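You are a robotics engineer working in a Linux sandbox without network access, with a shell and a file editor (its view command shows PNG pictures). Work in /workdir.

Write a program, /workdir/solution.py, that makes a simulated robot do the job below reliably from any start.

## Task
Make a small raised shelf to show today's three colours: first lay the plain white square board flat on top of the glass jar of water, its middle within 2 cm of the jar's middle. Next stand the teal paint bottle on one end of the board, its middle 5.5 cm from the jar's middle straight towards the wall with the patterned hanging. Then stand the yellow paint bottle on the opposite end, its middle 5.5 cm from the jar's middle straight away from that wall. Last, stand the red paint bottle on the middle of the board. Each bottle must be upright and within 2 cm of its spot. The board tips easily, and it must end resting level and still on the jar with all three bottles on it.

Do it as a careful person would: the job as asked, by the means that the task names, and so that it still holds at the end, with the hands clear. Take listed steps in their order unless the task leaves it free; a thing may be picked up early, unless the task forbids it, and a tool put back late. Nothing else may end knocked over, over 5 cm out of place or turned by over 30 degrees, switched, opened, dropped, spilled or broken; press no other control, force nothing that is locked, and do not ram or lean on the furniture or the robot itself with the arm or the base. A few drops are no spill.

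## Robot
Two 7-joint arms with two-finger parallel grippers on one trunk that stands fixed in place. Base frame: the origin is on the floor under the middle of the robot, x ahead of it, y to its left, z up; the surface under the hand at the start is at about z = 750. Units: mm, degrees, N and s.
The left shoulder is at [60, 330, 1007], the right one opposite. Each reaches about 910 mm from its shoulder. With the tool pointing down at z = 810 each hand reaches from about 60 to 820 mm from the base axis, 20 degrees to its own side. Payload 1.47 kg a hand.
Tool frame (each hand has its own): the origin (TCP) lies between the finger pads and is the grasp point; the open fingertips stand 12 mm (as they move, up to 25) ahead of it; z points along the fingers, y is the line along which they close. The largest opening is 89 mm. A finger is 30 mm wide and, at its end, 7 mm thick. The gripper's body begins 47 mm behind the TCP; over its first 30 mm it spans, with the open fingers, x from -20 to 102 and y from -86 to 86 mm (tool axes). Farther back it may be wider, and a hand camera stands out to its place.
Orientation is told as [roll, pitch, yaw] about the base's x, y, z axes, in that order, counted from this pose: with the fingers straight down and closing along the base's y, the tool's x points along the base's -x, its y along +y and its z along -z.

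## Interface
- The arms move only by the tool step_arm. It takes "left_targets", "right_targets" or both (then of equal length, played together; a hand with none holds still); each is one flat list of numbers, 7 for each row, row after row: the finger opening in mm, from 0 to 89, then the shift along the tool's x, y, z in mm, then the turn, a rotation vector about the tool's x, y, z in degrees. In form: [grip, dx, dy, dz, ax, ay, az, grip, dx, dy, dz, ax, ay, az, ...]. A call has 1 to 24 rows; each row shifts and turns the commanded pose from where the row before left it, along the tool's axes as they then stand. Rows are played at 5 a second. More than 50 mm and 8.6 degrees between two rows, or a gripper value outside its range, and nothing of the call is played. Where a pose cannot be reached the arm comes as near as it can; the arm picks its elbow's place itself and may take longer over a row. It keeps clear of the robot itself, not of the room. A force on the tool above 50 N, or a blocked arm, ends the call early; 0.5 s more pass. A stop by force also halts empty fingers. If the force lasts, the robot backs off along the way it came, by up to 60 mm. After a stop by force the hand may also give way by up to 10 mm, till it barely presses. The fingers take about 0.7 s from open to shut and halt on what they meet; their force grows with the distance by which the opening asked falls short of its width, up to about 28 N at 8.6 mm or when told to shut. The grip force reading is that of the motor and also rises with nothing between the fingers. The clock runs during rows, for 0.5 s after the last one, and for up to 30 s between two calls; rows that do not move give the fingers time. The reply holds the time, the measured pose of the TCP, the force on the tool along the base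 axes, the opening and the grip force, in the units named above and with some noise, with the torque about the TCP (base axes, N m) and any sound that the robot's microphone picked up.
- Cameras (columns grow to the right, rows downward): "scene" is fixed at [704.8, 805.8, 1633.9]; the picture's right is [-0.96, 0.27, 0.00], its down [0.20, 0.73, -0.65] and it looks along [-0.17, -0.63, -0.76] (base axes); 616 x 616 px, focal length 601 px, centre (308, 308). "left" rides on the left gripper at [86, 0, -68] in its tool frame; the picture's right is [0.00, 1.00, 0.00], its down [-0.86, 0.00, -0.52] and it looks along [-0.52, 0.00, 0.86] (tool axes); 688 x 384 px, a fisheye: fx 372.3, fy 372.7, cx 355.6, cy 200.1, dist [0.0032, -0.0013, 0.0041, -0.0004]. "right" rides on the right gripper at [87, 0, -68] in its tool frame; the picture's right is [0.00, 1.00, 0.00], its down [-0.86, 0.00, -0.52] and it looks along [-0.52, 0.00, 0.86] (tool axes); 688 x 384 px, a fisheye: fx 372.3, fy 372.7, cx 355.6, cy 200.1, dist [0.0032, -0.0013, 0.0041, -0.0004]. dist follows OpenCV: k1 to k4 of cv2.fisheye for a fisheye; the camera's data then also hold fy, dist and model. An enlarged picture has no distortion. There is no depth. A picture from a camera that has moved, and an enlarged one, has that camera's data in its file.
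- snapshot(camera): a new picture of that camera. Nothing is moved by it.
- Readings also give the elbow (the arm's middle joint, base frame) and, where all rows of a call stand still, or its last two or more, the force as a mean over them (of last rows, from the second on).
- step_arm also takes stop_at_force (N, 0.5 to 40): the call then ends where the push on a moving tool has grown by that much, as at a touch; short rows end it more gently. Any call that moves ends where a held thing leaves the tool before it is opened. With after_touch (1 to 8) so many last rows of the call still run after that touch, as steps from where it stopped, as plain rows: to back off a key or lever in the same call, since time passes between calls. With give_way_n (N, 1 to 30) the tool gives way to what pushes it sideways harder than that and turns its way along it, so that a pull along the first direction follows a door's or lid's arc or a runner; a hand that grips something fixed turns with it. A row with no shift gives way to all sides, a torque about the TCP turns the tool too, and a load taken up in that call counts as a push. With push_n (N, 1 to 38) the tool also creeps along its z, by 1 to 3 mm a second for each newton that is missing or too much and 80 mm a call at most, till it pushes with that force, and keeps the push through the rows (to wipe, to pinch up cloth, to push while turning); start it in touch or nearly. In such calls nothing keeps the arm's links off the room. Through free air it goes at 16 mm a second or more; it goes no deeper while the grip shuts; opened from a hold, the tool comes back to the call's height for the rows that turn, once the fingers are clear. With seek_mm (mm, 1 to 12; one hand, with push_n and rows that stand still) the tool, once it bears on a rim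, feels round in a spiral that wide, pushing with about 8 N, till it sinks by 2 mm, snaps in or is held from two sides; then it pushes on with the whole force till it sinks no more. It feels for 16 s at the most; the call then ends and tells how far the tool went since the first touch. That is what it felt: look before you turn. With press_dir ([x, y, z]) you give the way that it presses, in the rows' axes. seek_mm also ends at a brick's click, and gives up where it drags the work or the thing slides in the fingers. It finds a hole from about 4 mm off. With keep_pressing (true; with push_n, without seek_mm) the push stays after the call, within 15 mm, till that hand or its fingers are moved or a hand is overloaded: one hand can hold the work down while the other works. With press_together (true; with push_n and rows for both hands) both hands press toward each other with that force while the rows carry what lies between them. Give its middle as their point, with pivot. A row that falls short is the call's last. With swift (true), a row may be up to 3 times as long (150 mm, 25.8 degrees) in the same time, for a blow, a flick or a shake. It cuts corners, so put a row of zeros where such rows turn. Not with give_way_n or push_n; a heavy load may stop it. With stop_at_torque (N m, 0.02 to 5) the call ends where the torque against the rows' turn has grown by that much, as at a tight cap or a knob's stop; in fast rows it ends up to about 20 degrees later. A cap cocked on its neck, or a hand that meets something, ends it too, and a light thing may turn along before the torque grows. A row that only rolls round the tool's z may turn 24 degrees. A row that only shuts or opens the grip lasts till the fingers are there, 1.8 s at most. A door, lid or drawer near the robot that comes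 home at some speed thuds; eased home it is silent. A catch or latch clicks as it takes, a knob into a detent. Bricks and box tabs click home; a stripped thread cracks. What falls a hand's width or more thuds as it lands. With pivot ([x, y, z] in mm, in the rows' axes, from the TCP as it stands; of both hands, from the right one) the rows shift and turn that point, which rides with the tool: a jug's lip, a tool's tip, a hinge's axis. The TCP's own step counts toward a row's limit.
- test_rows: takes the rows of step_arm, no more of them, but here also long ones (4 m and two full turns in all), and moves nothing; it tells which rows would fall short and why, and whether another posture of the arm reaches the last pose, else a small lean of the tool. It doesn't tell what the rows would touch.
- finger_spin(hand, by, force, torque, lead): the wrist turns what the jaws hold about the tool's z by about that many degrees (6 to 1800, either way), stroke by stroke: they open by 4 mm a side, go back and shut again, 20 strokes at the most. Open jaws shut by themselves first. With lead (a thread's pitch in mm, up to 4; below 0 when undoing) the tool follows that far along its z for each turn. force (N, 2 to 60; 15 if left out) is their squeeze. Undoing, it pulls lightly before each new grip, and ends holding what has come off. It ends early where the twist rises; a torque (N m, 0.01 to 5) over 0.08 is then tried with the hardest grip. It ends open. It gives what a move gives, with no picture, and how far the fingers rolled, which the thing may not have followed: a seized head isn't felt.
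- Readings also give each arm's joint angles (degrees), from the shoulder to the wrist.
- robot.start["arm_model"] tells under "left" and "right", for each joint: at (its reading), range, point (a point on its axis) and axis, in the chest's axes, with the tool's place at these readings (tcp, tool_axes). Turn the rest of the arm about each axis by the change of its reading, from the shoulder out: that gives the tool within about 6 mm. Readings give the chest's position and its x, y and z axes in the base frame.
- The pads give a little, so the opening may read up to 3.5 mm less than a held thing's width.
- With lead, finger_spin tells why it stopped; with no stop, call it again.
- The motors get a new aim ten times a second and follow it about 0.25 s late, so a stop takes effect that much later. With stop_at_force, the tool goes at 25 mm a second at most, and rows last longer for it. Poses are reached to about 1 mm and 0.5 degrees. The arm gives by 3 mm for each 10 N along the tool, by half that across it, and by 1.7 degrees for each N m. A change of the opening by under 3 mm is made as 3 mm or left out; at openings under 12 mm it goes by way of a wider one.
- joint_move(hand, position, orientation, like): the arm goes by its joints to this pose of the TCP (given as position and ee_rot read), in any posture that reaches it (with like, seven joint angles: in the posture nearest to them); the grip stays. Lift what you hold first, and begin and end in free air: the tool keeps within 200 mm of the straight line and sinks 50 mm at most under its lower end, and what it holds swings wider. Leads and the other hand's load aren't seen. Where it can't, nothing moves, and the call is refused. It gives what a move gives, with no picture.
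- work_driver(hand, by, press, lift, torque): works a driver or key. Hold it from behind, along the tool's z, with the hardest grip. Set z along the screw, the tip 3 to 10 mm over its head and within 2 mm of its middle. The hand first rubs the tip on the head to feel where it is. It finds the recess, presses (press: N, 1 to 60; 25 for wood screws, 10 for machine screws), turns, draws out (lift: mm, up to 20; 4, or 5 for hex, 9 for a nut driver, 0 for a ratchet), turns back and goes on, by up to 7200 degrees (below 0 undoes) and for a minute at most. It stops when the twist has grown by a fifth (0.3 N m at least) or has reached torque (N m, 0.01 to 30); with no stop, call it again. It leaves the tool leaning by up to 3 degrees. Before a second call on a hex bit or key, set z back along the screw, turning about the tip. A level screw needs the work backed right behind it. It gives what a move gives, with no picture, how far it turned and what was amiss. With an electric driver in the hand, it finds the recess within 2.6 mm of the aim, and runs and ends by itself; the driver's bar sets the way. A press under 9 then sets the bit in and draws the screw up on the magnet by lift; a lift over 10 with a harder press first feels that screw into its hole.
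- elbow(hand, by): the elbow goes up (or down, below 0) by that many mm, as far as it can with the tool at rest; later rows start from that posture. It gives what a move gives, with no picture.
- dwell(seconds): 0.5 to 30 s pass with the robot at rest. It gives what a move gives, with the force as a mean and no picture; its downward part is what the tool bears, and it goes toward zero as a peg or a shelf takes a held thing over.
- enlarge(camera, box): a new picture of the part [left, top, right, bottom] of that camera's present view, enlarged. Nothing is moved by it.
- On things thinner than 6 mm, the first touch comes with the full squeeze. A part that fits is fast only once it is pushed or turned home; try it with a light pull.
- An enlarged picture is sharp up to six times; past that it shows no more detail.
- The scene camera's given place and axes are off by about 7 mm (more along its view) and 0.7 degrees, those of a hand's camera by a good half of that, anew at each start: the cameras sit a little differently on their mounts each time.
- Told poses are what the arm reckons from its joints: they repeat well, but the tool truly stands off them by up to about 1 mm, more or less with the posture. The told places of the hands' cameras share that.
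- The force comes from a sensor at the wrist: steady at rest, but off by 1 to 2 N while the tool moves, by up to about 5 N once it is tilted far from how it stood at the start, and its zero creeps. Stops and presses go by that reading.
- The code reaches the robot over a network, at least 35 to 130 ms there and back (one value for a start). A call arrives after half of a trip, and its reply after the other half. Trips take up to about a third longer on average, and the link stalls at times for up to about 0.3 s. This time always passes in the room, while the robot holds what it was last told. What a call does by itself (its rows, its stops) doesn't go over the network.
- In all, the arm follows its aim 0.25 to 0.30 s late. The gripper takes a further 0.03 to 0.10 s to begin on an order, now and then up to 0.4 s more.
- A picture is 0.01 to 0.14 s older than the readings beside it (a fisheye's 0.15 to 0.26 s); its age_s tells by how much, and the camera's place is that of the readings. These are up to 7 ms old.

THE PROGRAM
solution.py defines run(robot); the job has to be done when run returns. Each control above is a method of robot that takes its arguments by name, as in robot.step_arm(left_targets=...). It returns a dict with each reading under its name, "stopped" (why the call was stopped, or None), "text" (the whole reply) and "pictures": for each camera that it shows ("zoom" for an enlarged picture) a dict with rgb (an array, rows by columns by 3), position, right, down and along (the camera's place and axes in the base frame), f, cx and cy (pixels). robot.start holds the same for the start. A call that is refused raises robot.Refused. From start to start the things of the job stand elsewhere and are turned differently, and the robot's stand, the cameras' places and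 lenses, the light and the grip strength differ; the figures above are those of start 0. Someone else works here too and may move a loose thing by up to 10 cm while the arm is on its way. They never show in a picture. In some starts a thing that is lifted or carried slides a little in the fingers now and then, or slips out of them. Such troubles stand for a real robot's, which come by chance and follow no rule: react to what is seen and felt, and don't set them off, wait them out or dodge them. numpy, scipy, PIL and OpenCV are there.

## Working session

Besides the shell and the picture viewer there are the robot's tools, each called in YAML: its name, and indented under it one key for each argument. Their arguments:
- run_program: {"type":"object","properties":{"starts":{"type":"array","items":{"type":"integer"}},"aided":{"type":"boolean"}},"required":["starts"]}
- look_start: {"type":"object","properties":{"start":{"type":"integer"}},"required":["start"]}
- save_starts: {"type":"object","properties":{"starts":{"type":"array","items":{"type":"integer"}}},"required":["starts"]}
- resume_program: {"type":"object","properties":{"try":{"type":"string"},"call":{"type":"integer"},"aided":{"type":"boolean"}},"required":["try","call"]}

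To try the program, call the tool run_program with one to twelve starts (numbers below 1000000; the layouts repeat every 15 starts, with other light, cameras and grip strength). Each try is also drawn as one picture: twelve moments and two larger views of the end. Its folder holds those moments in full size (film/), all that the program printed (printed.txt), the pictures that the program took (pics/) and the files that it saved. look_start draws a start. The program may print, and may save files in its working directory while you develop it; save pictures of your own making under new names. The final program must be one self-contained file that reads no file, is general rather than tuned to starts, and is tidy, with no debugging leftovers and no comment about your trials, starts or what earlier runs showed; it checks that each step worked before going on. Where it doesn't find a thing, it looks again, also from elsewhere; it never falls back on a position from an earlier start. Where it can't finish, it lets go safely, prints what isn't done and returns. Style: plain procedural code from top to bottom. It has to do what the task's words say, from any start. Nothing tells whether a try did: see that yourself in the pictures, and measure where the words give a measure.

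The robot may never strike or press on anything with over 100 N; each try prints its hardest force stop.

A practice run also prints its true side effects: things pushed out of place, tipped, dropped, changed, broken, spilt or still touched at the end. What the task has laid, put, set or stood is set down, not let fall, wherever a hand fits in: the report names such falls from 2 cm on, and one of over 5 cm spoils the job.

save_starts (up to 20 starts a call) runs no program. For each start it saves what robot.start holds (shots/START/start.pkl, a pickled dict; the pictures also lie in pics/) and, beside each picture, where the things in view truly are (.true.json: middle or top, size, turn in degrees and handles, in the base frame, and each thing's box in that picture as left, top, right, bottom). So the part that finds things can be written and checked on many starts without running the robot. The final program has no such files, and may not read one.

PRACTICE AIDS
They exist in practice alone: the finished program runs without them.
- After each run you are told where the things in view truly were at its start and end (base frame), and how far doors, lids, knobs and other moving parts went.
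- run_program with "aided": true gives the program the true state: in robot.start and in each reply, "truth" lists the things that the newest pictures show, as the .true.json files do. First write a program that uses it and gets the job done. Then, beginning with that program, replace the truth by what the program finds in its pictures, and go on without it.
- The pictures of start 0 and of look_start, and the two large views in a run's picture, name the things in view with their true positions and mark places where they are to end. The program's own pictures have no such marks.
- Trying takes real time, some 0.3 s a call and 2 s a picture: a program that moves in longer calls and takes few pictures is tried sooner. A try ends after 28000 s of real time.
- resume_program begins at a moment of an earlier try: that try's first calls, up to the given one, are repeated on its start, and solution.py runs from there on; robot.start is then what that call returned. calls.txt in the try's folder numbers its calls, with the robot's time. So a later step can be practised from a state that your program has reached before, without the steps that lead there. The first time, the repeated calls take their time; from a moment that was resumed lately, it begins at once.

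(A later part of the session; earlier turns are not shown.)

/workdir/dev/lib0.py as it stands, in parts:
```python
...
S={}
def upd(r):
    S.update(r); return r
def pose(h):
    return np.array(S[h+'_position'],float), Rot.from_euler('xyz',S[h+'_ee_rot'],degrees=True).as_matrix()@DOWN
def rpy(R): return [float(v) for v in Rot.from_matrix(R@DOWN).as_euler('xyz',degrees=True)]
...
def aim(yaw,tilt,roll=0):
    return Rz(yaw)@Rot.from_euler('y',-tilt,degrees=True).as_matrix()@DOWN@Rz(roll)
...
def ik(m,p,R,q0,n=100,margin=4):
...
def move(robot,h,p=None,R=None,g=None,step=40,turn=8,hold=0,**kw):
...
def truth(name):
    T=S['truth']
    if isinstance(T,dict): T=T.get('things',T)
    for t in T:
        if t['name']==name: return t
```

run_program:
  starts: [1]
  aided: true

```text
start 1: the program ran to its end; ended at 30 s after 23 calls; force stops 0; side effects: none; picture: runs/002_start1/film.png
truly, at the start (base frame, mm): practice canvas board middle [798.0, 200.0, 752.0], turned -167.0 degrees; rinse jar middle [638.0, 103.0, 796.0], turned -135.0 degrees; teal paint bottle middle [819.0, -294.0, 793.0], turned 143.0 degrees; yellow paint bottle middle [798.0, -361.0, 793.0], turned -178.0 degrees; red paint bottle middle [723.0, -288.0, 793.0], turned 111.0 degrees; red paint flip lid middle [724.0, -288.0, 845.0], turned to -0.0 degrees (shut 0.0, open 150.0); red paint bottle cap middle [723.0, -288.0, 832.0], turned 111.0 degrees; rose window painting middle [627.0, -388.0, 758.0], turned -138.0 degrees; orange-tipped pen middle [690.0, -278.0, 755.0], turned 119.0 degrees; yellow paint flip lid middle [797.0, -361.0, 845.0], turned to -0.0 degrees (shut 0.0, open 150.0); orange-tipped pen cap middle [719.0, -326.0, 755.0], turned 119.0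 degrees; yellow paint bottle cap middle [798.0, -361.0, 832.0], turned -178.0 degrees; teal paint flip lid middle [819.0, -294.0, 845.0], turned to -0.0 degrees (shut 0.0, open 150.0); teal paint bottle cap middle [819.0, -294.0, 832.0], turned 143.0 degrees; butterfly painting middle [767.0, -134.0, 758.0], turned -135.0 degrees; short dotting tool middle [744.0, -490.0, 754.0], turned -17.0 degrees
truly, at the end (base frame, mm): practice canvas board middle [798.0, 200.0, 752.0], turned -167.0 degrees; rinse jar middle [638.0, 103.0, 796.0], turned -135.0 degrees; teal paint bottle middle [819.0, -294.0, 793.0], turned 143.0 degrees; yellow paint bottle middle [798.0, -361.0, 793.0], turned -178.0 degrees; red paint bottle middle [723.0, -287.0, 793.0], turned 110.0 degrees; red paint flip lid middle [723.0, -287.0, 845.0], turned to -0.0 degrees (shut 0.0, open 150.0); red paint bottle cap middle [723.0, -287.0, 832.0], turned 110.0 degrees; orange-tipped pen middle [690.0, -278.0, 755.0], turned 119.0 degrees; orange-tipped pen cap middle [719.0, -326.0, 755.0], turned 119.0 degrees; yellow paint flip lid middle [797.0, -361.0, 845.0], turned to -0.0 degrees (shut 0.0, open 150.0); yellow paint bottle cap middle [798.0, -361.0, 832.0], turned -178.0 degrees; teal paint flip lid middle [819.0, -294.0, 845.0], turned to -0.0 degrees (shut 0.0, open 150.0); teal paint bottle cap middle [819.0, -294.0, 832.0], turned 143.0 degrees; rose window painting middle [627.0, -388.0, 758.0], turned -138.0 degrees; butterfly painting middle [767.0, -134.0, 758.0], turned -135.0 degrees; blue-tipped pen cap middle [865.0, -224.0, 755.0], turned 60.0 degrees
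truly, parts that move: red paint flip lid turns from 0 (shut) to 150 (open) degrees: -0 at the start, -0 to -0 on the way, -0 at the end; yellow paint flip lid turns from 0 (shut) to 150 (open) degrees: -0 at the start, -0 to -0 on the way, -0 at the end; teal paint flip lid turns from 0 (shut) to 150 (open) degrees: -0 at the start, -0 to -0 on the way, -0 at the end
], 'yaw': -178.0, 'tilt': 0, 'foot_top_z': [750.0, 836.0]}, {'name': 'red paint bottle', 'centre': [723.0, -287.0, 793.0], 'size': [33.0, 33.0, 86.0], 'yaw': 110.0, 'tilt': 0, 'foot_top_z': [750.0, 836.0]}, {'name': 'red paint flip lid', 'centre': [723.0, -287.0, 845.0], 'handles': [[737.0, -282.0, 847.0]], 'moves': 'turns', 'axis': [0.35, -0.94, 0.0], 'pivot': [709.0, -293.0, 842.0], 'now': -0.0, 'shut_open': [0.0, 150.0]}, {'name': 'red paint bottle cap', 'centre': [723.0, -287.0, 832.0], 'size': [28.0, 28.0, 19.0], 'yaw': 110.0, 'tilt': 0, 'foot_top_z': [823.0, 842.0]}, {'name': 'orange-tipped pen', 'centre': [690.0, -278.0, 755.0], 'size': [10.0, 11.0, 134.0], 'yaw': 119.0, 'tilt': 90, 'foot_top_z': [750.0, 760.0]}, {'name': 'orange-tipped pen cap', 'centre': [719.0, -326.0, 755.0], 'size': [11.0, 14.0, 38.0], 'yaw': 119.0, 'tilt': 90, 'foot_top_z': [750.0, 761.0]}, {'name': 'yellow paint flip lid', 'centre': [797.0, -361.0, 845.0], 'handles': [[788.0, -350.0, 847.0]], 'moves': 'turns', 'axis': [0.74, 0.67, 0.0], 'pivot': [807.0, -372.0, 842.0], 'now': -0.0, 'shut_open': [0.0, 150.0]}, {'name': 'yellow paint bottle cap', 'centre': [798.0, -361.0, 832.0], 'size': [28.0, 28.0, 19.0], 'yaw': -178.0, 'tilt': 0, 'foot_top_z': [823.0, 842.0]}, {'name': 'teal paint flip lid', 'centre': [819.0, -294.0, 845.0], 'handles': [[805.0, -291.0, 847.0]], 'moves': 'turns', 'axis': [0.21, 0.98, 0.0], 'pivot': [834.0, -297.0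, 842.0], 'now': -0.0, 'shut_open': [0.0, 150.0]}, {'name': 'teal paint bottle cap', 'centre': [819.0, -294.0, 832.0], 'size': [28.0, 28.0, 19.0], 'yaw': 143.0, 'tilt': 0, 'foot_top_z': [823.0, 842.0]}, {'name': 'rose window painting', 'centre': [627.0, -388.0, 758.0], 'size': [196.0, 203.0, 15.0], 'yaw': -138.0, 'tilt': 0, 'foot_top_z': [750.0, 765.0]}, {'name': 'butterfly painting', 'centre': [767.0, -134.0, 758.0], 'size': [200.0, 203.0, 15.0], 'yaw': -135.0, 'tilt': 0, 'foot_top_z': [750.0, 765.0]}, {'name': 'blue-tipped pen cap', 'centre': [865.0, -224.0, 755.0], 'size': [11.0, 13.0, 38.0], 'yaw': 60.0, 'tilt': 90, 'foot_top_z': [750.0, 761.0]}], 'pictures': {}}
left move [ 600.  330. 1150.] err [-0.1 -0.2 -0.1] 0.2 F [0.0, 0.1, -0.2] w 88.8 0.0 q [ 43   9 -49  82   7  82 175] None [] 26.7
left move [ 600.  330. 1150.] err [ 0.7 -0.4 -0.6] 0.3 F [-0.1, -0.4, 0.2] w 88.8 0.1 q [ 51 -20 -50 115   7  43 144] None [] 28.6
left move [ 600.  330. 1150.] err [-0.8 -0.3  0.8] 0.3 F [0.0, -1.1, 0.8] w 88.8 0.1 q [ 65 -43 -60 137  17   4 124] None [] 30.2
```

```bash
cd /workdir/runs/002_start1; ls . pics film; cut -c1-420 printed.txt | grep -v '^left_\|^chest\|elbow'; cat calls.txt | cut -c1-150 | head -8; cat pics/*zoom*.json; python3 -c "
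import cv2,glob,numpy as np
f=sorted(glob.glob('pics/*right.png'))[1:]+sorted(glob.glob('pics/*left.png'))[1:]
print(f)
ims=[cv2.imread(x) for x in f]
while len(ims)%2: ims.append(ims[0]*0)
cv2.imwrite('/workdir/dev/o.png',np.vstack([np.hstack(ims[i:i+2]) for i in range(0,len(ims),2)]))
"
```

```text
.:
calls.txt
film
film.png
pics
printed.txt
solution.py

film:
00_0s.png
01_5s.png
02_5s.png
03_11s.png
04_11s.png
05_18s.png
06_18s.png
07_23s.png
08_23s.png
09_29s.png
10_29s.png
11_30s.png

pics:
000_left.json
000_left.png
000_right.json
000_right.png
000_scene.json
000_scene.png
002_right.json
002_right.png
004_right.json
004_right.png
006_right.json
006_right.png
013_right.json
013_right.png
014_zoom.json
014_zoom.png
023_left.json
023_left.png
026_left.json
026_left.png
028_left.json
028_left.png
<class 'list'> [{'name': 'practice canvas board', 'centre': [798.0, 200.0, 752.0], 'size': [150.0, 150.0, 4.0], 'yaw': -167.0, 'tilt': 0, 'foot_top_z': [750.0, 754.0]}, {'name': 'rinse jar', 'centre': [638.0, 103.0, 796.0], 'size': [76.0, 76.0, 92.0], 'yaw': -135.0, 'tilt': 0, 'foot_top_z': [750.0, 842.0]}, {'name
right move [ 646. -293.  967.] err [-0.2 -0.1  0.6] 0.3 F [0.1, -0.3, 0.7] w 88.8 0.1 q [ 103  -56  -85  123  -92   48 -124] None [] 1.9
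clock: 1.9
right_position: [645.8, -293.0, 967.5]
right_ee_rot: [-0.2, -39.8, 3.8]
right_wrist_force: [0.1, -0.3, 0.7]
right_wrist_torque: [0.07, 0.1, 0.03]
right_width: 88.8
right_grip_force: 0.1
right_joint angles: [102.8, -55.8, -85.3, 122.8, -91.5, 48.0, -124.3]
right joints allow a turn about the tool's z of: [300.0, -50.0]
(array([ 645.92803042, -293.15615193,  967.59463498]), array([[-0.76635376, -0.06439279,  0.63918368],
       [-0.05131352,  0.99792084,  0.03901088],
       [-0.64036673, -0.00290263, -0.7680646 ]])) (array([ 645.8, -293. ,  967.5]), array([[-0.76659443, -0.06404401,  0.63892985],
       [-0.05091715,  0.99794347,  0.03893933],
       [-0.6401097 , -0.00268181, -0.76827884]]))
taken dict_keys(['stopped', 'text', 'taken', 'truth', 'pictures'])
right move [ 672. -291.  876.] err [ 0.4  0.9 -1. ] 0.2 F [-0.2, -0.1, 0.3] w 60.1 0.0 q [ 112  -62 -100  119 -106   43 -116] None [] 3.3
right move [ 723. -288.  815.] err [ 0.1 -0.2 -0.1] 0.3 F [-0.2, -0.2, 0.4] w 60.1 0.1 q [ 123  -70 -108  106 -112   41 -117] None [] 4.9
clock: 7.6
right_position: [722.7, -288.2, 815.1]
right_ee_rot: [0.2, -40.0, 3.5]
right_wrist_force: [-0.2, -0.2, 0.3]
right_mean force: [-0.15, -0.25, 0.37]
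right_wrist_torque: [0.05, 0.04, 0.03]
right_width: 60.1
right_grip_force: 0.0
right_joint angles: [123.3, -69.5, -108.4, 106.6, -112.5, 41.2, -116.7]
right move [ 723. -288.  815.] err [ 0.2 -0.3  0. ] 0.3 F [0.0, -0.3, 0.3] w 29.0 28.0 q [ 123  -69 -108  107 -113   41 -117] None [] 9.5
right move [ 723. -288.  845.] err [ 0.  -0.7  0.7] 0.1 F [0.0, -0.3, -0.1] w 29.0 27.3 q [ 122  -67 -106  107 -108   42 -119] None [] 10.7
clock: 13.3
right_position: [722.8, -287.9, 845.8]
right_ee_rot: [-0.1, -40.1, 3.7]
right_wrist_force: [0.0, -0.3, -0.2]
right_mean force: [-0.07, -0.21, -0.27]
right_wrist_torque: [0.05, 0.07, 0.04]
right_width: 29.0
right_grip_force: 27.8
right_joint angles: [122.2, -66.7, -105.8, 107.4, -108.3, 42.3, -118.9]
{'name': 'red paint bottle', 'centre': [723.0, -288.0, 824.0], 'size': [33.0, 33.0, 86.0], 'yaw': 110.0, 'tilt': 0, 'foot_top_z': [781.0, 867.0]}
right move [ 723. -288.  810.] err [-0.1  0.6  5.3] 0.0 F [0.2, 0.0, 0.7] w 29.0 28.1 q [ 124  -69 -109  107 -113   41 -116] stopped in row 18 (right hand): the force on the tool changed by as much as was asked; the commanded pose now lies on the row's line, as far along as the tool got [] 17.8
clock: 17.8
right_position: [722.9, -287.4, 815.3]
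right_ee_rot: [-0.1, -40.1, 3.7]
right_wrist_force: [0.2, 0.0, 0.7]
right_wrist_torque: [0.04, 0.05, 0.03]
right_width: 29.0
right_grip_force: 28.1
right_joint angles: [123.6, -69.1, -108.8, 106.6, -112.7, 41.0, -116.3]
right joints allow a turn about the tool's z of: [310.0, -60.0]
stopped in row 18 (right hand): the force on the tool changed by as much as was asked; the commanded pose now lies on the row's line, as far along as the tool got
right move [ 723. -287.  815.] err [ 0.1 -0.1  0. ] 0.0 F [0.0, -0.1, 0.5] w 59.7 0.0 q [ 124  -69 -109  107 -113   41 -116] None [] 19.2
right move [ 672. -291.  876.] err [-0.8 -0.8 -0.5] 0.2 F [0.3, -0.3, 0.2] w 59.7 0.1 q [ 112  -60 -100  119 -106   42 -116] None [] 20.4
clock: 23.0
right_position: [671.3, -291.9, 875.8]
right_ee_rot: [-0.1, -40.1, 3.7]
right_wrist_force: [0.1, -0.2, 0.4]
right_mean force: [0.13, -0.25, 0.4]
right_wrist_torque: [0.05, 0.09, 0.02]
right_width: 59.7
right_grip_force: 0.1
right_joint angles: [112.4, -59.9, -100.5, 119.1, -105.8, 41.8, -116.0]
{'stopped': None, 'text': 'right hand would fall short: row 1 (row 1: the arm is stretched; short by 78.0 mm and 0.0 degrees; no clear posture reaches the last pose from here)', 'right hand would fall short': 'row 1 (row 1: the arm is stretched; short by 78.0 mm and 0.0 degrees; no clear posture reaches the last pose from here)', 'truth': [{'name': 'practice canvas board', 'centre': [798.0, 200.0, 752.0], 'size': [15
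left move [ 600.  330. 1150.] err [-0.1 -0.2 -0.1] 0.2 F [0.0, 0.1, -0.2] w 88.8 0.0 q [ 43   9 -49  82   7  82 175] None [] 26.7
left move [ 600.  330. 1150.] err [ 0.7 -0.4 -0.6] 0.3 F [-0.1, -0.4, 0.2] w 88.8 0.1 q [ 51 -20 -50 115   7  43 144] None [] 28.6
left move [ 600.  330. 1150.] err [-0.8 -0.3  0.8] 0.3 F [0.0, -1.1, 0.8] w 88.8 0.1 q [ 65 -43 -60 137  17   4 124] None [] 30.2
1 1.9 s step_arm
2 2.0 s snapshot
3 3.3 s step_arm
4 3.4 s snapshot
5 4.9 s step_arm
6 5.0 s snapshot
7 7.6 s dwell
8 9.5 s step_arm
{"position": [1154.9, 741.7, 1505.4], "right": [-0.6473, 0.7623, 0.0], "down": [0.4811, 0.4085, -0.7757], "along": [-0.5913, -0.5021, -0.6311], "f": 1449.6, "cx": 948.6, "cy": 394.2, "age_s": 0.071}['pics/002_right.png', 'pics/004_right.png', 'pics/006_right.png', 'pics/013_right.png', 'pics/023_left.png', 'pics/026_left.png', 'pics/028_left.png']
```

View /workdir/dev/o.png

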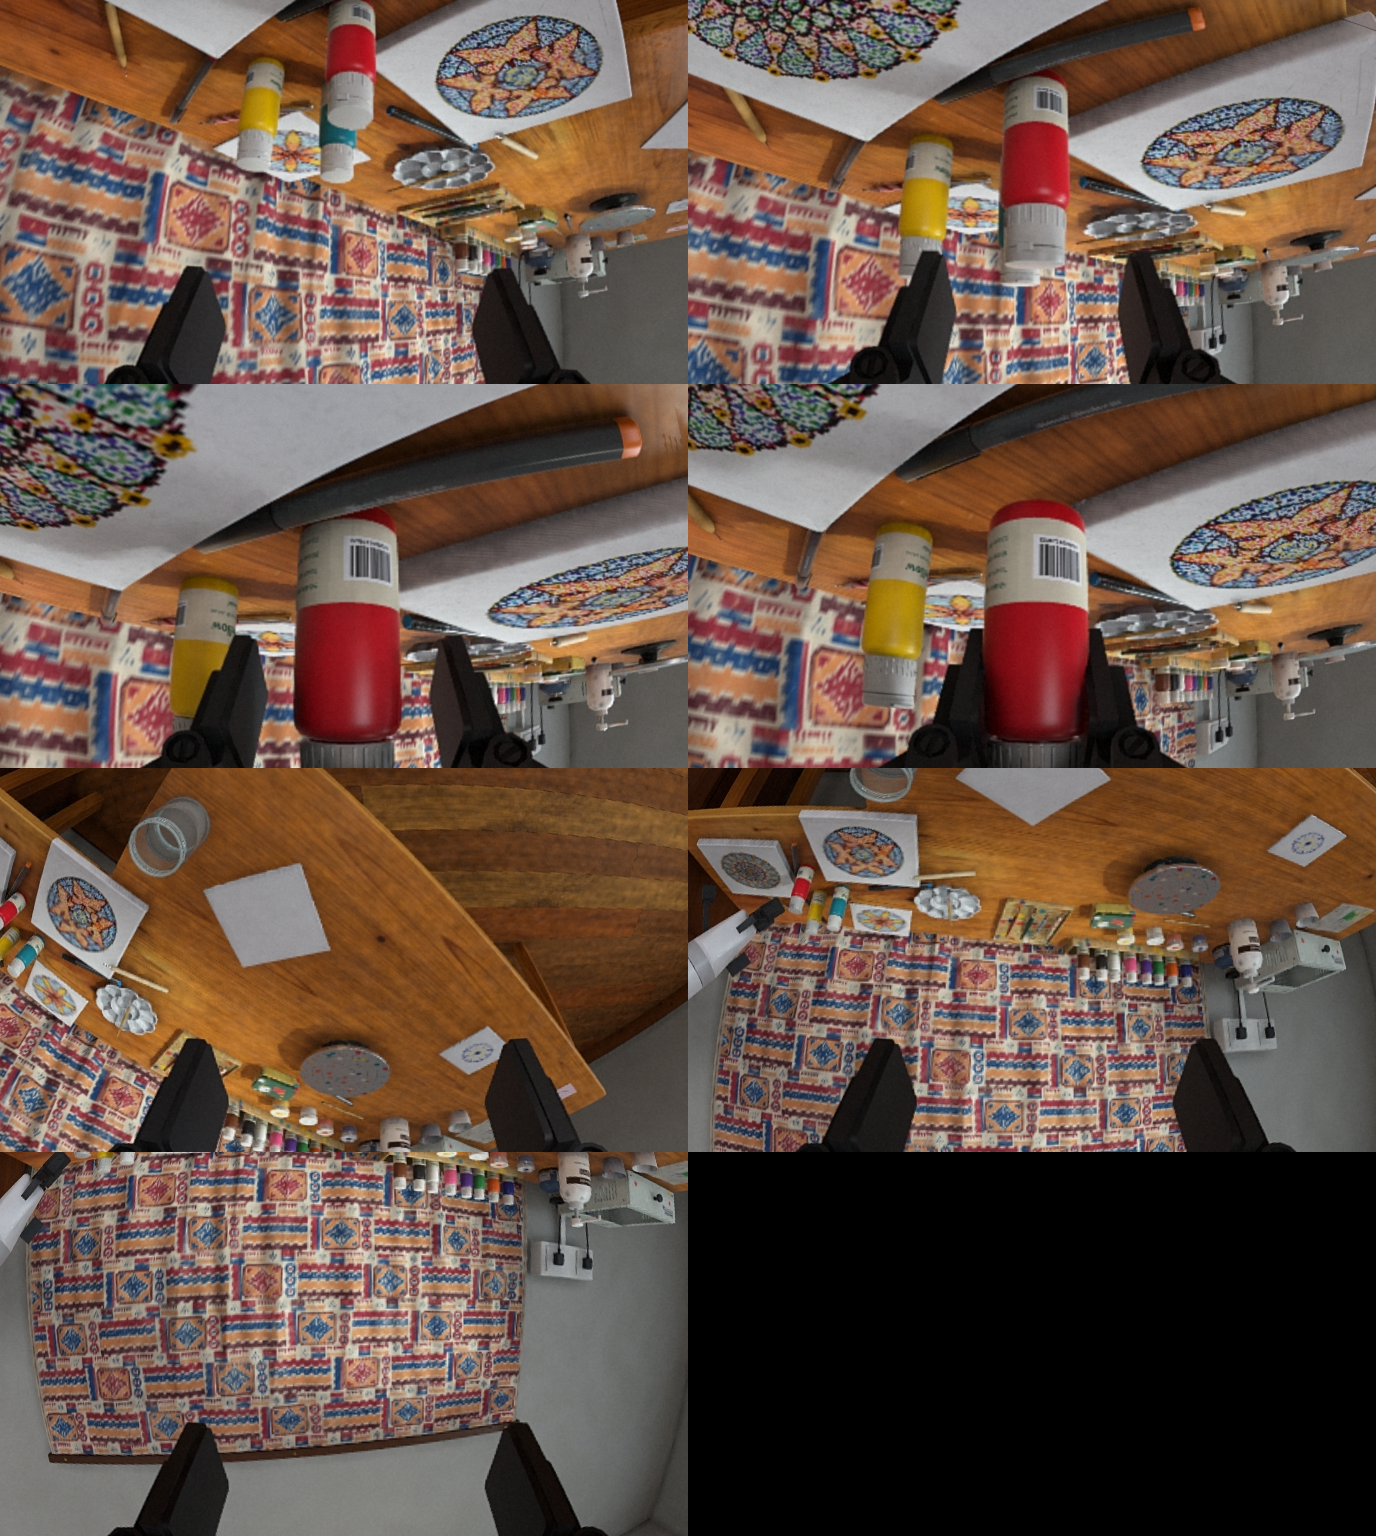

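```bash
cd /workdir; cat > dev/e2.py <<'E'
def proj(p,P):
    D=P-np.asarray(p['position'])
    return np.array([p['cx']+p['f']*(D@p['right'])/(D@p['along']),p['cy']+p['f']*(D@p['down'])/(D@p['along'])])
def zoom(robot,P,r=60):
    c=proj(robot.start['pictures']['scene'],np.array(P))
    c=np.clip(c,r,616-r)
    upd(robot.enlarge(camera='scene',box=[int(c[0]-r),int(c[1]-r),int(c[0]+r),int(c[1]+r)]))
def jm(robot,h,p,R,like=None):
    m=robot.start['arm_model'][h]
    q=ik(m,np.array(p),R,S[h+'_joint angles'] if like is None else like,300)
    print('ik',None if q is None else np.round(q))
    kw={} if q is None else dict(like=[float(v) for v in q])
    r=upd(robot.joint_move(hand=h,position=[float(v) for v in p],orientation=rpy(R),**kw))
    print('jm',r['stopped'],pose(h)[0],S[h+'_joint angles'],S[h+'_elbow'],S['clock'])
def run(robot):
    upd(robot.start)
    h='left'
    u=np.array([.7071,-.7071,0]);v=np.array([.7071,.7071,0]);Z=np.array([0,0,1.])
    b=np.array(truth('practice canvas board')['centre']);j=np.array(truth('rinse jar')['centre'])
    R=aim(-20,25)
    p=np.array([b[0],b[1],754.])-R[:,2]*20
    move(robot,h,p+Z*100,R,g=50)
    upd(robot.snapshot(camera='left'))
    move(robot,h,p+Z*20,R)
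    move(robot,h,p-Z*5,R,step=2,stop_at_force=3)
    zoom(robot,p+Z*60)
    upd(robot.snapshot(camera='left'))
    p1=pose(h)[0]-Z*1.5
    move(robot,h,p1,R)
    d=(236-b@u)*u
    move(robot,h,p1+d/2,R,step=15)
    print(truth('practice canvas board'))
    move(robot,h,p1+d,R,step=15)
    move(robot,h,p1+d+Z*120,R)
    upd(robot.snapshot(camera='scene'))
    upd(robot.snapshot(camera='left'))
    print(truth('practice canvas board'))
    b=np.array(truth('practice canvas board')['centre'])
    R=aim(-45,90,90)
    g=b-u*75
    jm(robot,h,g-u*90+Z*130,R)
    move(robot,h,g-u*90,R,g=40)
    upd(robot.snapshot(camera='left'))
    move(robot,h,g,R,step=15)
    upd(robot.snapshot(camera='left'))
    zoom(robot,g-u*50,70)
    r=upd(robot.dwell(seconds=2));print(r['text'])
    move(robot,h,g=0,hold=2)
    move(robot,h,g+Z*130,R,step=20)
    r=upd(robot.dwell(seconds=2));print(r['text'])
    upd(robot.snapshot(camera='left'))
    zoom(robot,g-u*50+Z*130,70)
    print(truth('practice canvas board'))
    t=j-u*75;t[2]=844
    move(robot,h,t+Z*30,R,step=20)
    upd(robot.snapshot(camera='left'))
    move(robot,h,t-Z*5,R,step=2,stop_at_force=1)
    zoom(robot,t,70)
    upd(robot.snapshot(camera='left'))
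    print(truth('practice canvas board'))
    move(robot,h,g=25,hold=2)
    move(robot,h,pose(h)[0]-u*70,R,step=15)
    upd(robot.snapshot(camera='scene'))
    print(truth('practice canvas board'))
E
cat dev/lib0.py dev/e2.py > solution.py
cat > dev/mont.py <<'E'
import sys,glob,cv2,numpy as np
def mont(files,cols=3,w=600,out='/workdir/dev/o.png'):
    ims=[]
    for f in files:
        m=cv2.imread(f) if isinstance(f,str) else f
        m=cv2.resize(m,(w,int(m.shape[0]*w/m.shape[1])),interpolation=cv2.INTER_AREA)
        if isinstance(f,str): cv2.putText(m,f.split('/')[-1],(5,15),0,.5,(0,255,0),1)
        ims.append(m)
    rows=[]
    for i in range(0,len(ims),cols):
        r=ims[i:i+cols];H=max(x.shape[0] for x in r)
        r=[np.pad(x,((0,H-x.shape[0]),(0,0),(0,0))) for x in r]
        while len(r)<cols:r.append(r[0]*0)
        rows.append(np.hstack(r))
    cv2.imwrite(out,np.vstack(rows))
if __name__=='__main__':
    mont(sys.argv[3:],int(sys.argv[1]),int(sys.argv[2]))
E
```

```text
(no output)
```

run_program:
  starts: [1]
  aided: true

```text
start 1: the program ran to its end; ended at 44 s after 32 calls; force stops 0; side effects: none; picture: runs/003_start1/film.png
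truly, at the start (base frame, mm): practice canvas board middle [798.0, 200.0, 752.0], turned -167.0 degrees; rinse jar middle [638.0, 103.0, 796.0], turned -135.0 degrees; teal paint bottle middle [819.0, -294.0, 793.0], turned 143.0 degrees; yellow paint bottle middle [798.0, -361.0, 793.0], turned -178.0 degrees; red paint bottle middle [723.0, -288.0, 793.0], turned 111.0 degrees; red paint flip lid middle [724.0, -288.0, 845.0], turned to -0.0 degrees (shut 0.0, open 150.0); red paint bottle cap middle [723.0, -288.0, 832.0], turned 111.0 degrees; rose window painting middle [627.0, -388.0, 758.0], turned -138.0 degrees; orange-tipped pen middle [690.0, -278.0, 755.0], turned 119.0 degrees; yellow paint flip lid middle [797.0, -361.0, 845.0], turned to -0.0 degrees (shut 0.0, open 150.0); orange-tipped pen cap middle [719.0, -326.0, 755.0], turned 119.0 degrees; yellow paint bottle cap middle [798.0, -361.0, 832.0], turned -178.0 degrees; teal paint flip lid middle [819.0, -294.0, 845.0], turned to -0.0 degrees (shut 0.0, open 150.0); teal paint bottle cap middle [819.0, -294.0, 832.0], turned 143.0 degrees; butterfly painting middle [767.0, -134.0, 758.0], turned -135.0 degrees; short dotting tool middle [744.0, -490.0, 754.0], turned -17.0 degrees
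truly, at the end (base frame, mm): practice canvas board middle [639.0, 101.0, 844.0], turned -168.0 degrees; rinse jar middle [638.0, 103.0, 796.0], turned -135.0 degrees; teal paint bottle middle [819.0, -294.0, 793.0], turned 143.0 degrees; yellow paint bottle middle [798.0, -361.0, 793.0], turned -178.0 degrees; red paint bottle middle [723.0, -288.0, 793.0], turned 111.0 degrees; red paint flip lid middle [724.0, -288.0, 845.0], turned to -0.0 degrees (shut 0.0, open 150.0); red paint bottle cap middle [723.0, -288.0, 832.0], turned 111.0 degrees; rose window painting middle [627.0, -388.0, 758.0], turned -138.0 degrees; orange-tipped pen middle [690.0, -278.0, 755.0], turned 119.0 degrees; yellow paint flip lid middle [797.0, -361.0, 845.0], turned to -0.0 degrees (shut 0.0, open 150.0); orange-tipped pen cap middle [719.0, -326.0, 755.0], turned 119.0 degrees; yellow paint bottle cap middle [798.0, -361.0, 832.0], turned -178.0 degrees; teal paint flip lid middle [819.0, -294.0, 845.0], turned to -0.0 degrees (shut 0.0, open 150.0); teal paint bottle cap middle [819.0, -294.0, 832.0], turned 143.0 degrees; butterfly painting middle [767.0, -134.0, 758.0], turned -135.0 degrees; short dotting tool middle [744.0, -490.0, 754.0], turned -17.0 degrees
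truly, parts that move: red paint flip lid turns from 0 (shut) to 150 (open) degrees: -0 at the start, -0 to -0 on the way, -0 at the end; yellow paint flip lid turns from 0 (shut) to 150 (open) degrees: -0 at the start, -0 to -0 on the way, -0 at the end; teal paint flip lid turns from 0 (shut) to 150 (open) degrees: -0 at the start, -0 to -0 on the way, -0 at the end; tool drawer slides from 0 (shut) to 300 (open) mm: 0 at the start, 0 to 0 on the way, 0 at the end
0.0, 0.0]
right_wrist_force: [0.0, 0.1, -0.1]
right_mean force: [0.04, 0.15, -0.08]
right_wrist_torque: [-0.01, 0.0, -0.01]
right_width: 88.8
right_grip_force: 0.1
right_joint angles: [113.7, -50.1, -79.6, 100.8, -49.1, 91.0, -141.4]
right_elbow: [195.0, -510.2, 1201.9]
chest position: [0.1, 0.0, 1007.1]
chest axes: [[1.0, 0.0, 0.0], [0.0, 1.0, 0.0], [0.0, 0.0, 1.0]]
left move [612. 384. 752.] err [0.1 0.  0.5] 0.1 F [0.2, -1.1, 2.3] w 4.0 25.9 q [-99 110  66 119  -1  21 -30] None [] 27.9
left move [613. 384. 882.] err [ 0.3 -0.3 -0.1] 0.1 F [0.2, -1.1, 0.1] w 4.0 25.5 q [-100   98   77  130    4   14  -19] None [] 29.9
clock: 32.5
left_position: [613.4, 383.8, 881.7]
left_ee_rot: [90.0, 0.0, -135.1]
left_wrist_force: [0.1, -1.0, 0.0]
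left_mean force: [0.16, -1.05, 0.05]
left_wrist_torque: [0.13, 0.15, 0.12]
left_width: 4.0
left_grip_force: 25.2
left_joint angles: [-100.1, 98.2, 76.9, 130.3, 3.8, 14.1, -19.1]
left_elbow: [60.0, 623.1, 953.0]
right_position: [558.2, -294.8, 1011.4]
right_ee_rot: [0.0, 0.0, 0.0]
right_wrist_force: [0.1, 0.1, -0.1]
right_mean force: [0.09, 0.16, -0.11]
right_wrist_torque: [-0.02, 0.02, 0.0]
right_width: 88.8
right_grip_force: 0.0
right_joint angles: [113.7, -50.1, -79.6, 100.8, -49.1, 91.0, -141.4]
right_elbow: [195.0, -510.2, 1201.9]
chest position: [0.1, 0.0, 1007.1]
chest axes: [[1.0, 0.0, 0.0], [0.0, 1.0, 0.0], [0.0, 0.0, 1.0]]
{'name': 'practice canvas board', 'centre': [667.0, 331.0, 881.0], 'size': [150.0, 150.0, 4.0], 'yaw': -167.0, 'tilt': 0, 'foot_top_z': [879.0, 884.0]}
left move [585. 156. 874.] err [ 0.1 -0.4  1. ] 0.1 F [0.2, -1.0, 0.2] w 4.0 25.6 q [-77 114  75 144  -3 -25 -26] None [] 35.9
left move [585. 156. 839.] err [ 0.3 -0.6  5.3] 0.1 F [0.1, -0.9, 1.2] w 4.0 26.1 q [-78 117  71 142  -6 -22 -28] stopped in row 19 (left hand): the force on the tool changed by as much as was asked; the commanded pose now lies on the row's line, as far along as the tool got [] 40.3
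{'name': 'practice canvas board', 'centre': [639.0, 101.0, 844.0], 'size': [150.0, 150.0, 4.0], 'yaw': -168.0, 'tilt': 0, 'foot_top_z': [842.0, 846.0]}
left move [585. 155. 844.] err [0. 0. 0.] 0.0 F [0.1, -1.0, 0.9] w 24.8 0.1 q [-78 117  71 142  -6 -22 -28] None [] 42.0
left move [536. 205. 844.] err [-0.5 -0.2  0.1] 0.4 F [0.1, -1.0, 0.6] w 24.8 0.0 q [-95 111  64 152  -6 -17 -28] None [] 43.7
{'name': 'practice canvas board', 'centre': [639.0, 101.0, 844.0], 'size': [150.0, 150.0, 4.0], 'yaw': -168.0, 'tilt': 0, 'foot_top_z': [842.0, 846.0]}
```

```bash
cd /workdir/runs/003_start1; grep 'move\|^jm\|^ik\|left_mean\|left_wrist_t\|name' printed.txt | cut -c1-200; python3 ../../dev/mont.py 3 600 pics/*zoom.png $(ls pics/*_left.png | tail -n +3)
```

```text
left move [790. 203. 872.] err [ 0.5 -0.1  0.7] 0.2 F [0.0, 0.1, 0.4] w 50.2 0.2 q [  6  44   4  79   3  33 166] None [] 3.7
left move [790. 203. 792.] err [-0.5 -0.9 -0.6] 0.0 F [0.0, 0.0, -0.3] w 50.2 0.0 q [  8  51   3  80   7  24 163] None [] 5.3
left move [790. 203. 767.] err [-0.1  0.4 14.1] 0.0 F [0.3, -0.1, 0.4] w 50.2 0.0 q [  7  52   3  80   7  24 163] stopped in row 8 (left hand): the force on the tool changed by as much as was asked; t
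left move [790. 203. 780.] err [0.  0.1 1.5] 0.1 F [-0.3, -0.1, 1.9] w 50.2 0.4 q [  7  52   3  80   7  24 163] None [] 8.5
left move [724. 269. 780.] err [ 1.5 -2.1  1.2] 0.4 F [1.4, -0.9, 4.1] w 50.2 0.4 q [ -2  40   7 103  11  14 153] None [] 10.5
{'name': 'practice canvas board', 'centre': [734.0, 263.0, 752.0], 'size': [150.0, 150.0, 4.0], 'yaw': -167.0, 'tilt': 0, 'foot_top_z': [750.0, 754.0]}
left move [658. 335. 780.] err [ 0.7 -0.2  1.2] 0.1 F [1.1, -1.6, 5.6] w 50.2 0.2 q [-16  31  16 119  16   8 141] None [] 12.6
left move [658. 335. 900.] err [-1.7  0.9 -4.3] 0.4 F [-0.1, -0.1, 0.1] w 50.2 0.1 q [-16  16  14 118  14  24 146] None [] 13.8
{'name': 'practice canvas board', 'centre': [666.0, 331.0, 752.0], 'size': [150.0, 150.0, 4.0], 'yaw': -167.0, 'tilt': 0, 'foot_top_z': [750.0, 754.0]}
ik [-120.  114.   75.  132.  -36.   32.   10.]
jm None [549.3 447.7 882.2] [-118.5, 106.3, 74.4, 132.9, -22.9, 28.3, 0.4] [-27.9, 598.1, 910.9] 18.4
left move [549. 448. 752.] err [ 0.6 -0.1  0.6] 0.1 F [0.2, -1.0, 0.8] w 39.9 0.1 q [-112  106   62  122   -5   31  -27] None [] 20.6
left move [613. 384. 752.] err [-0.8 -0.1 -0.5] 0.1 F [0.0, -1.2, 0.6] w 39.9 0.1 q [-99 110  66 119  -1  21 -30] None [] 23.4
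left_mean force: [-0.07, -1.12, 0.71]
left_wrist_torque: [0.09, 0.12, 0.14]
left move [612. 384. 752.] err [0.1 0.  0.5] 0.1 F [0.2, -1.1, 2.3] w 4.0 25.9 q [-99 110  66 119  -1  21 -30] None [] 27.9
left move [613. 384. 882.] err [ 0.3 -0.3 -0.1] 0.1 F [0.2, -1.1, 0.1] w 4.0 25.5 q [-100   98   77  130    4   14  -19] None [] 29.9
left_mean force: [0.16, -1.05, 0.05]
left_wrist_torque: [0.13, 0.15, 0.12]
{'name': 'practice canvas board', 'centre': [667.0, 331.0, 881.0], 'size': [150.0, 150.0, 4.0], 'yaw': -167.0, 'tilt': 0, 'foot_top_z': [879.0, 884.0]}
left move [585. 156. 874.] err [ 0.1 -0.4  1. ] 0.1 F [0.2, -1.0, 0.2] w 4.0 25.6 q [-77 114  75 144  -3 -25 -26] None [] 35.9
left move [585. 156. 839.] err [ 0.3 -0.6  5.3] 0.1 F [0.1, -0.9, 1.2] w 4.0 26.1 q [-78 117  71 142  -6 -22 -28] stopped in row 19 (left hand): the force on the tool changed by as much as was asked; 
{'name': 'practice canvas board', 'centre': [639.0, 101.0, 844.0], 'size': [150.0, 150.0, 4.0], 'yaw': -168.0, 'tilt': 0, 'foot_top_z': [842.0, 846.0]}
left move [585. 155. 844.] err [0. 0. 0.] 0.0 F [0.1, -1.0, 0.9] w 24.8 0.1 q [-78 117  71 142  -6 -22 -28] None [] 42.0
left move [536. 205. 844.] err [-0.5 -0.2  0.1] 0.4 F [0.1, -1.0, 0.6] w 24.8 0.0 q [-95 111  64 152  -6 -17 -28] None [] 43.7
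{'name': 'practice canvas board', 'centre': [639.0, 101.0, 844.0], 'size': [150.0, 150.0, 4.0], 'yaw': -168.0, 'tilt': 0, 'foot_top_z': [842.0, 846.0]}
```

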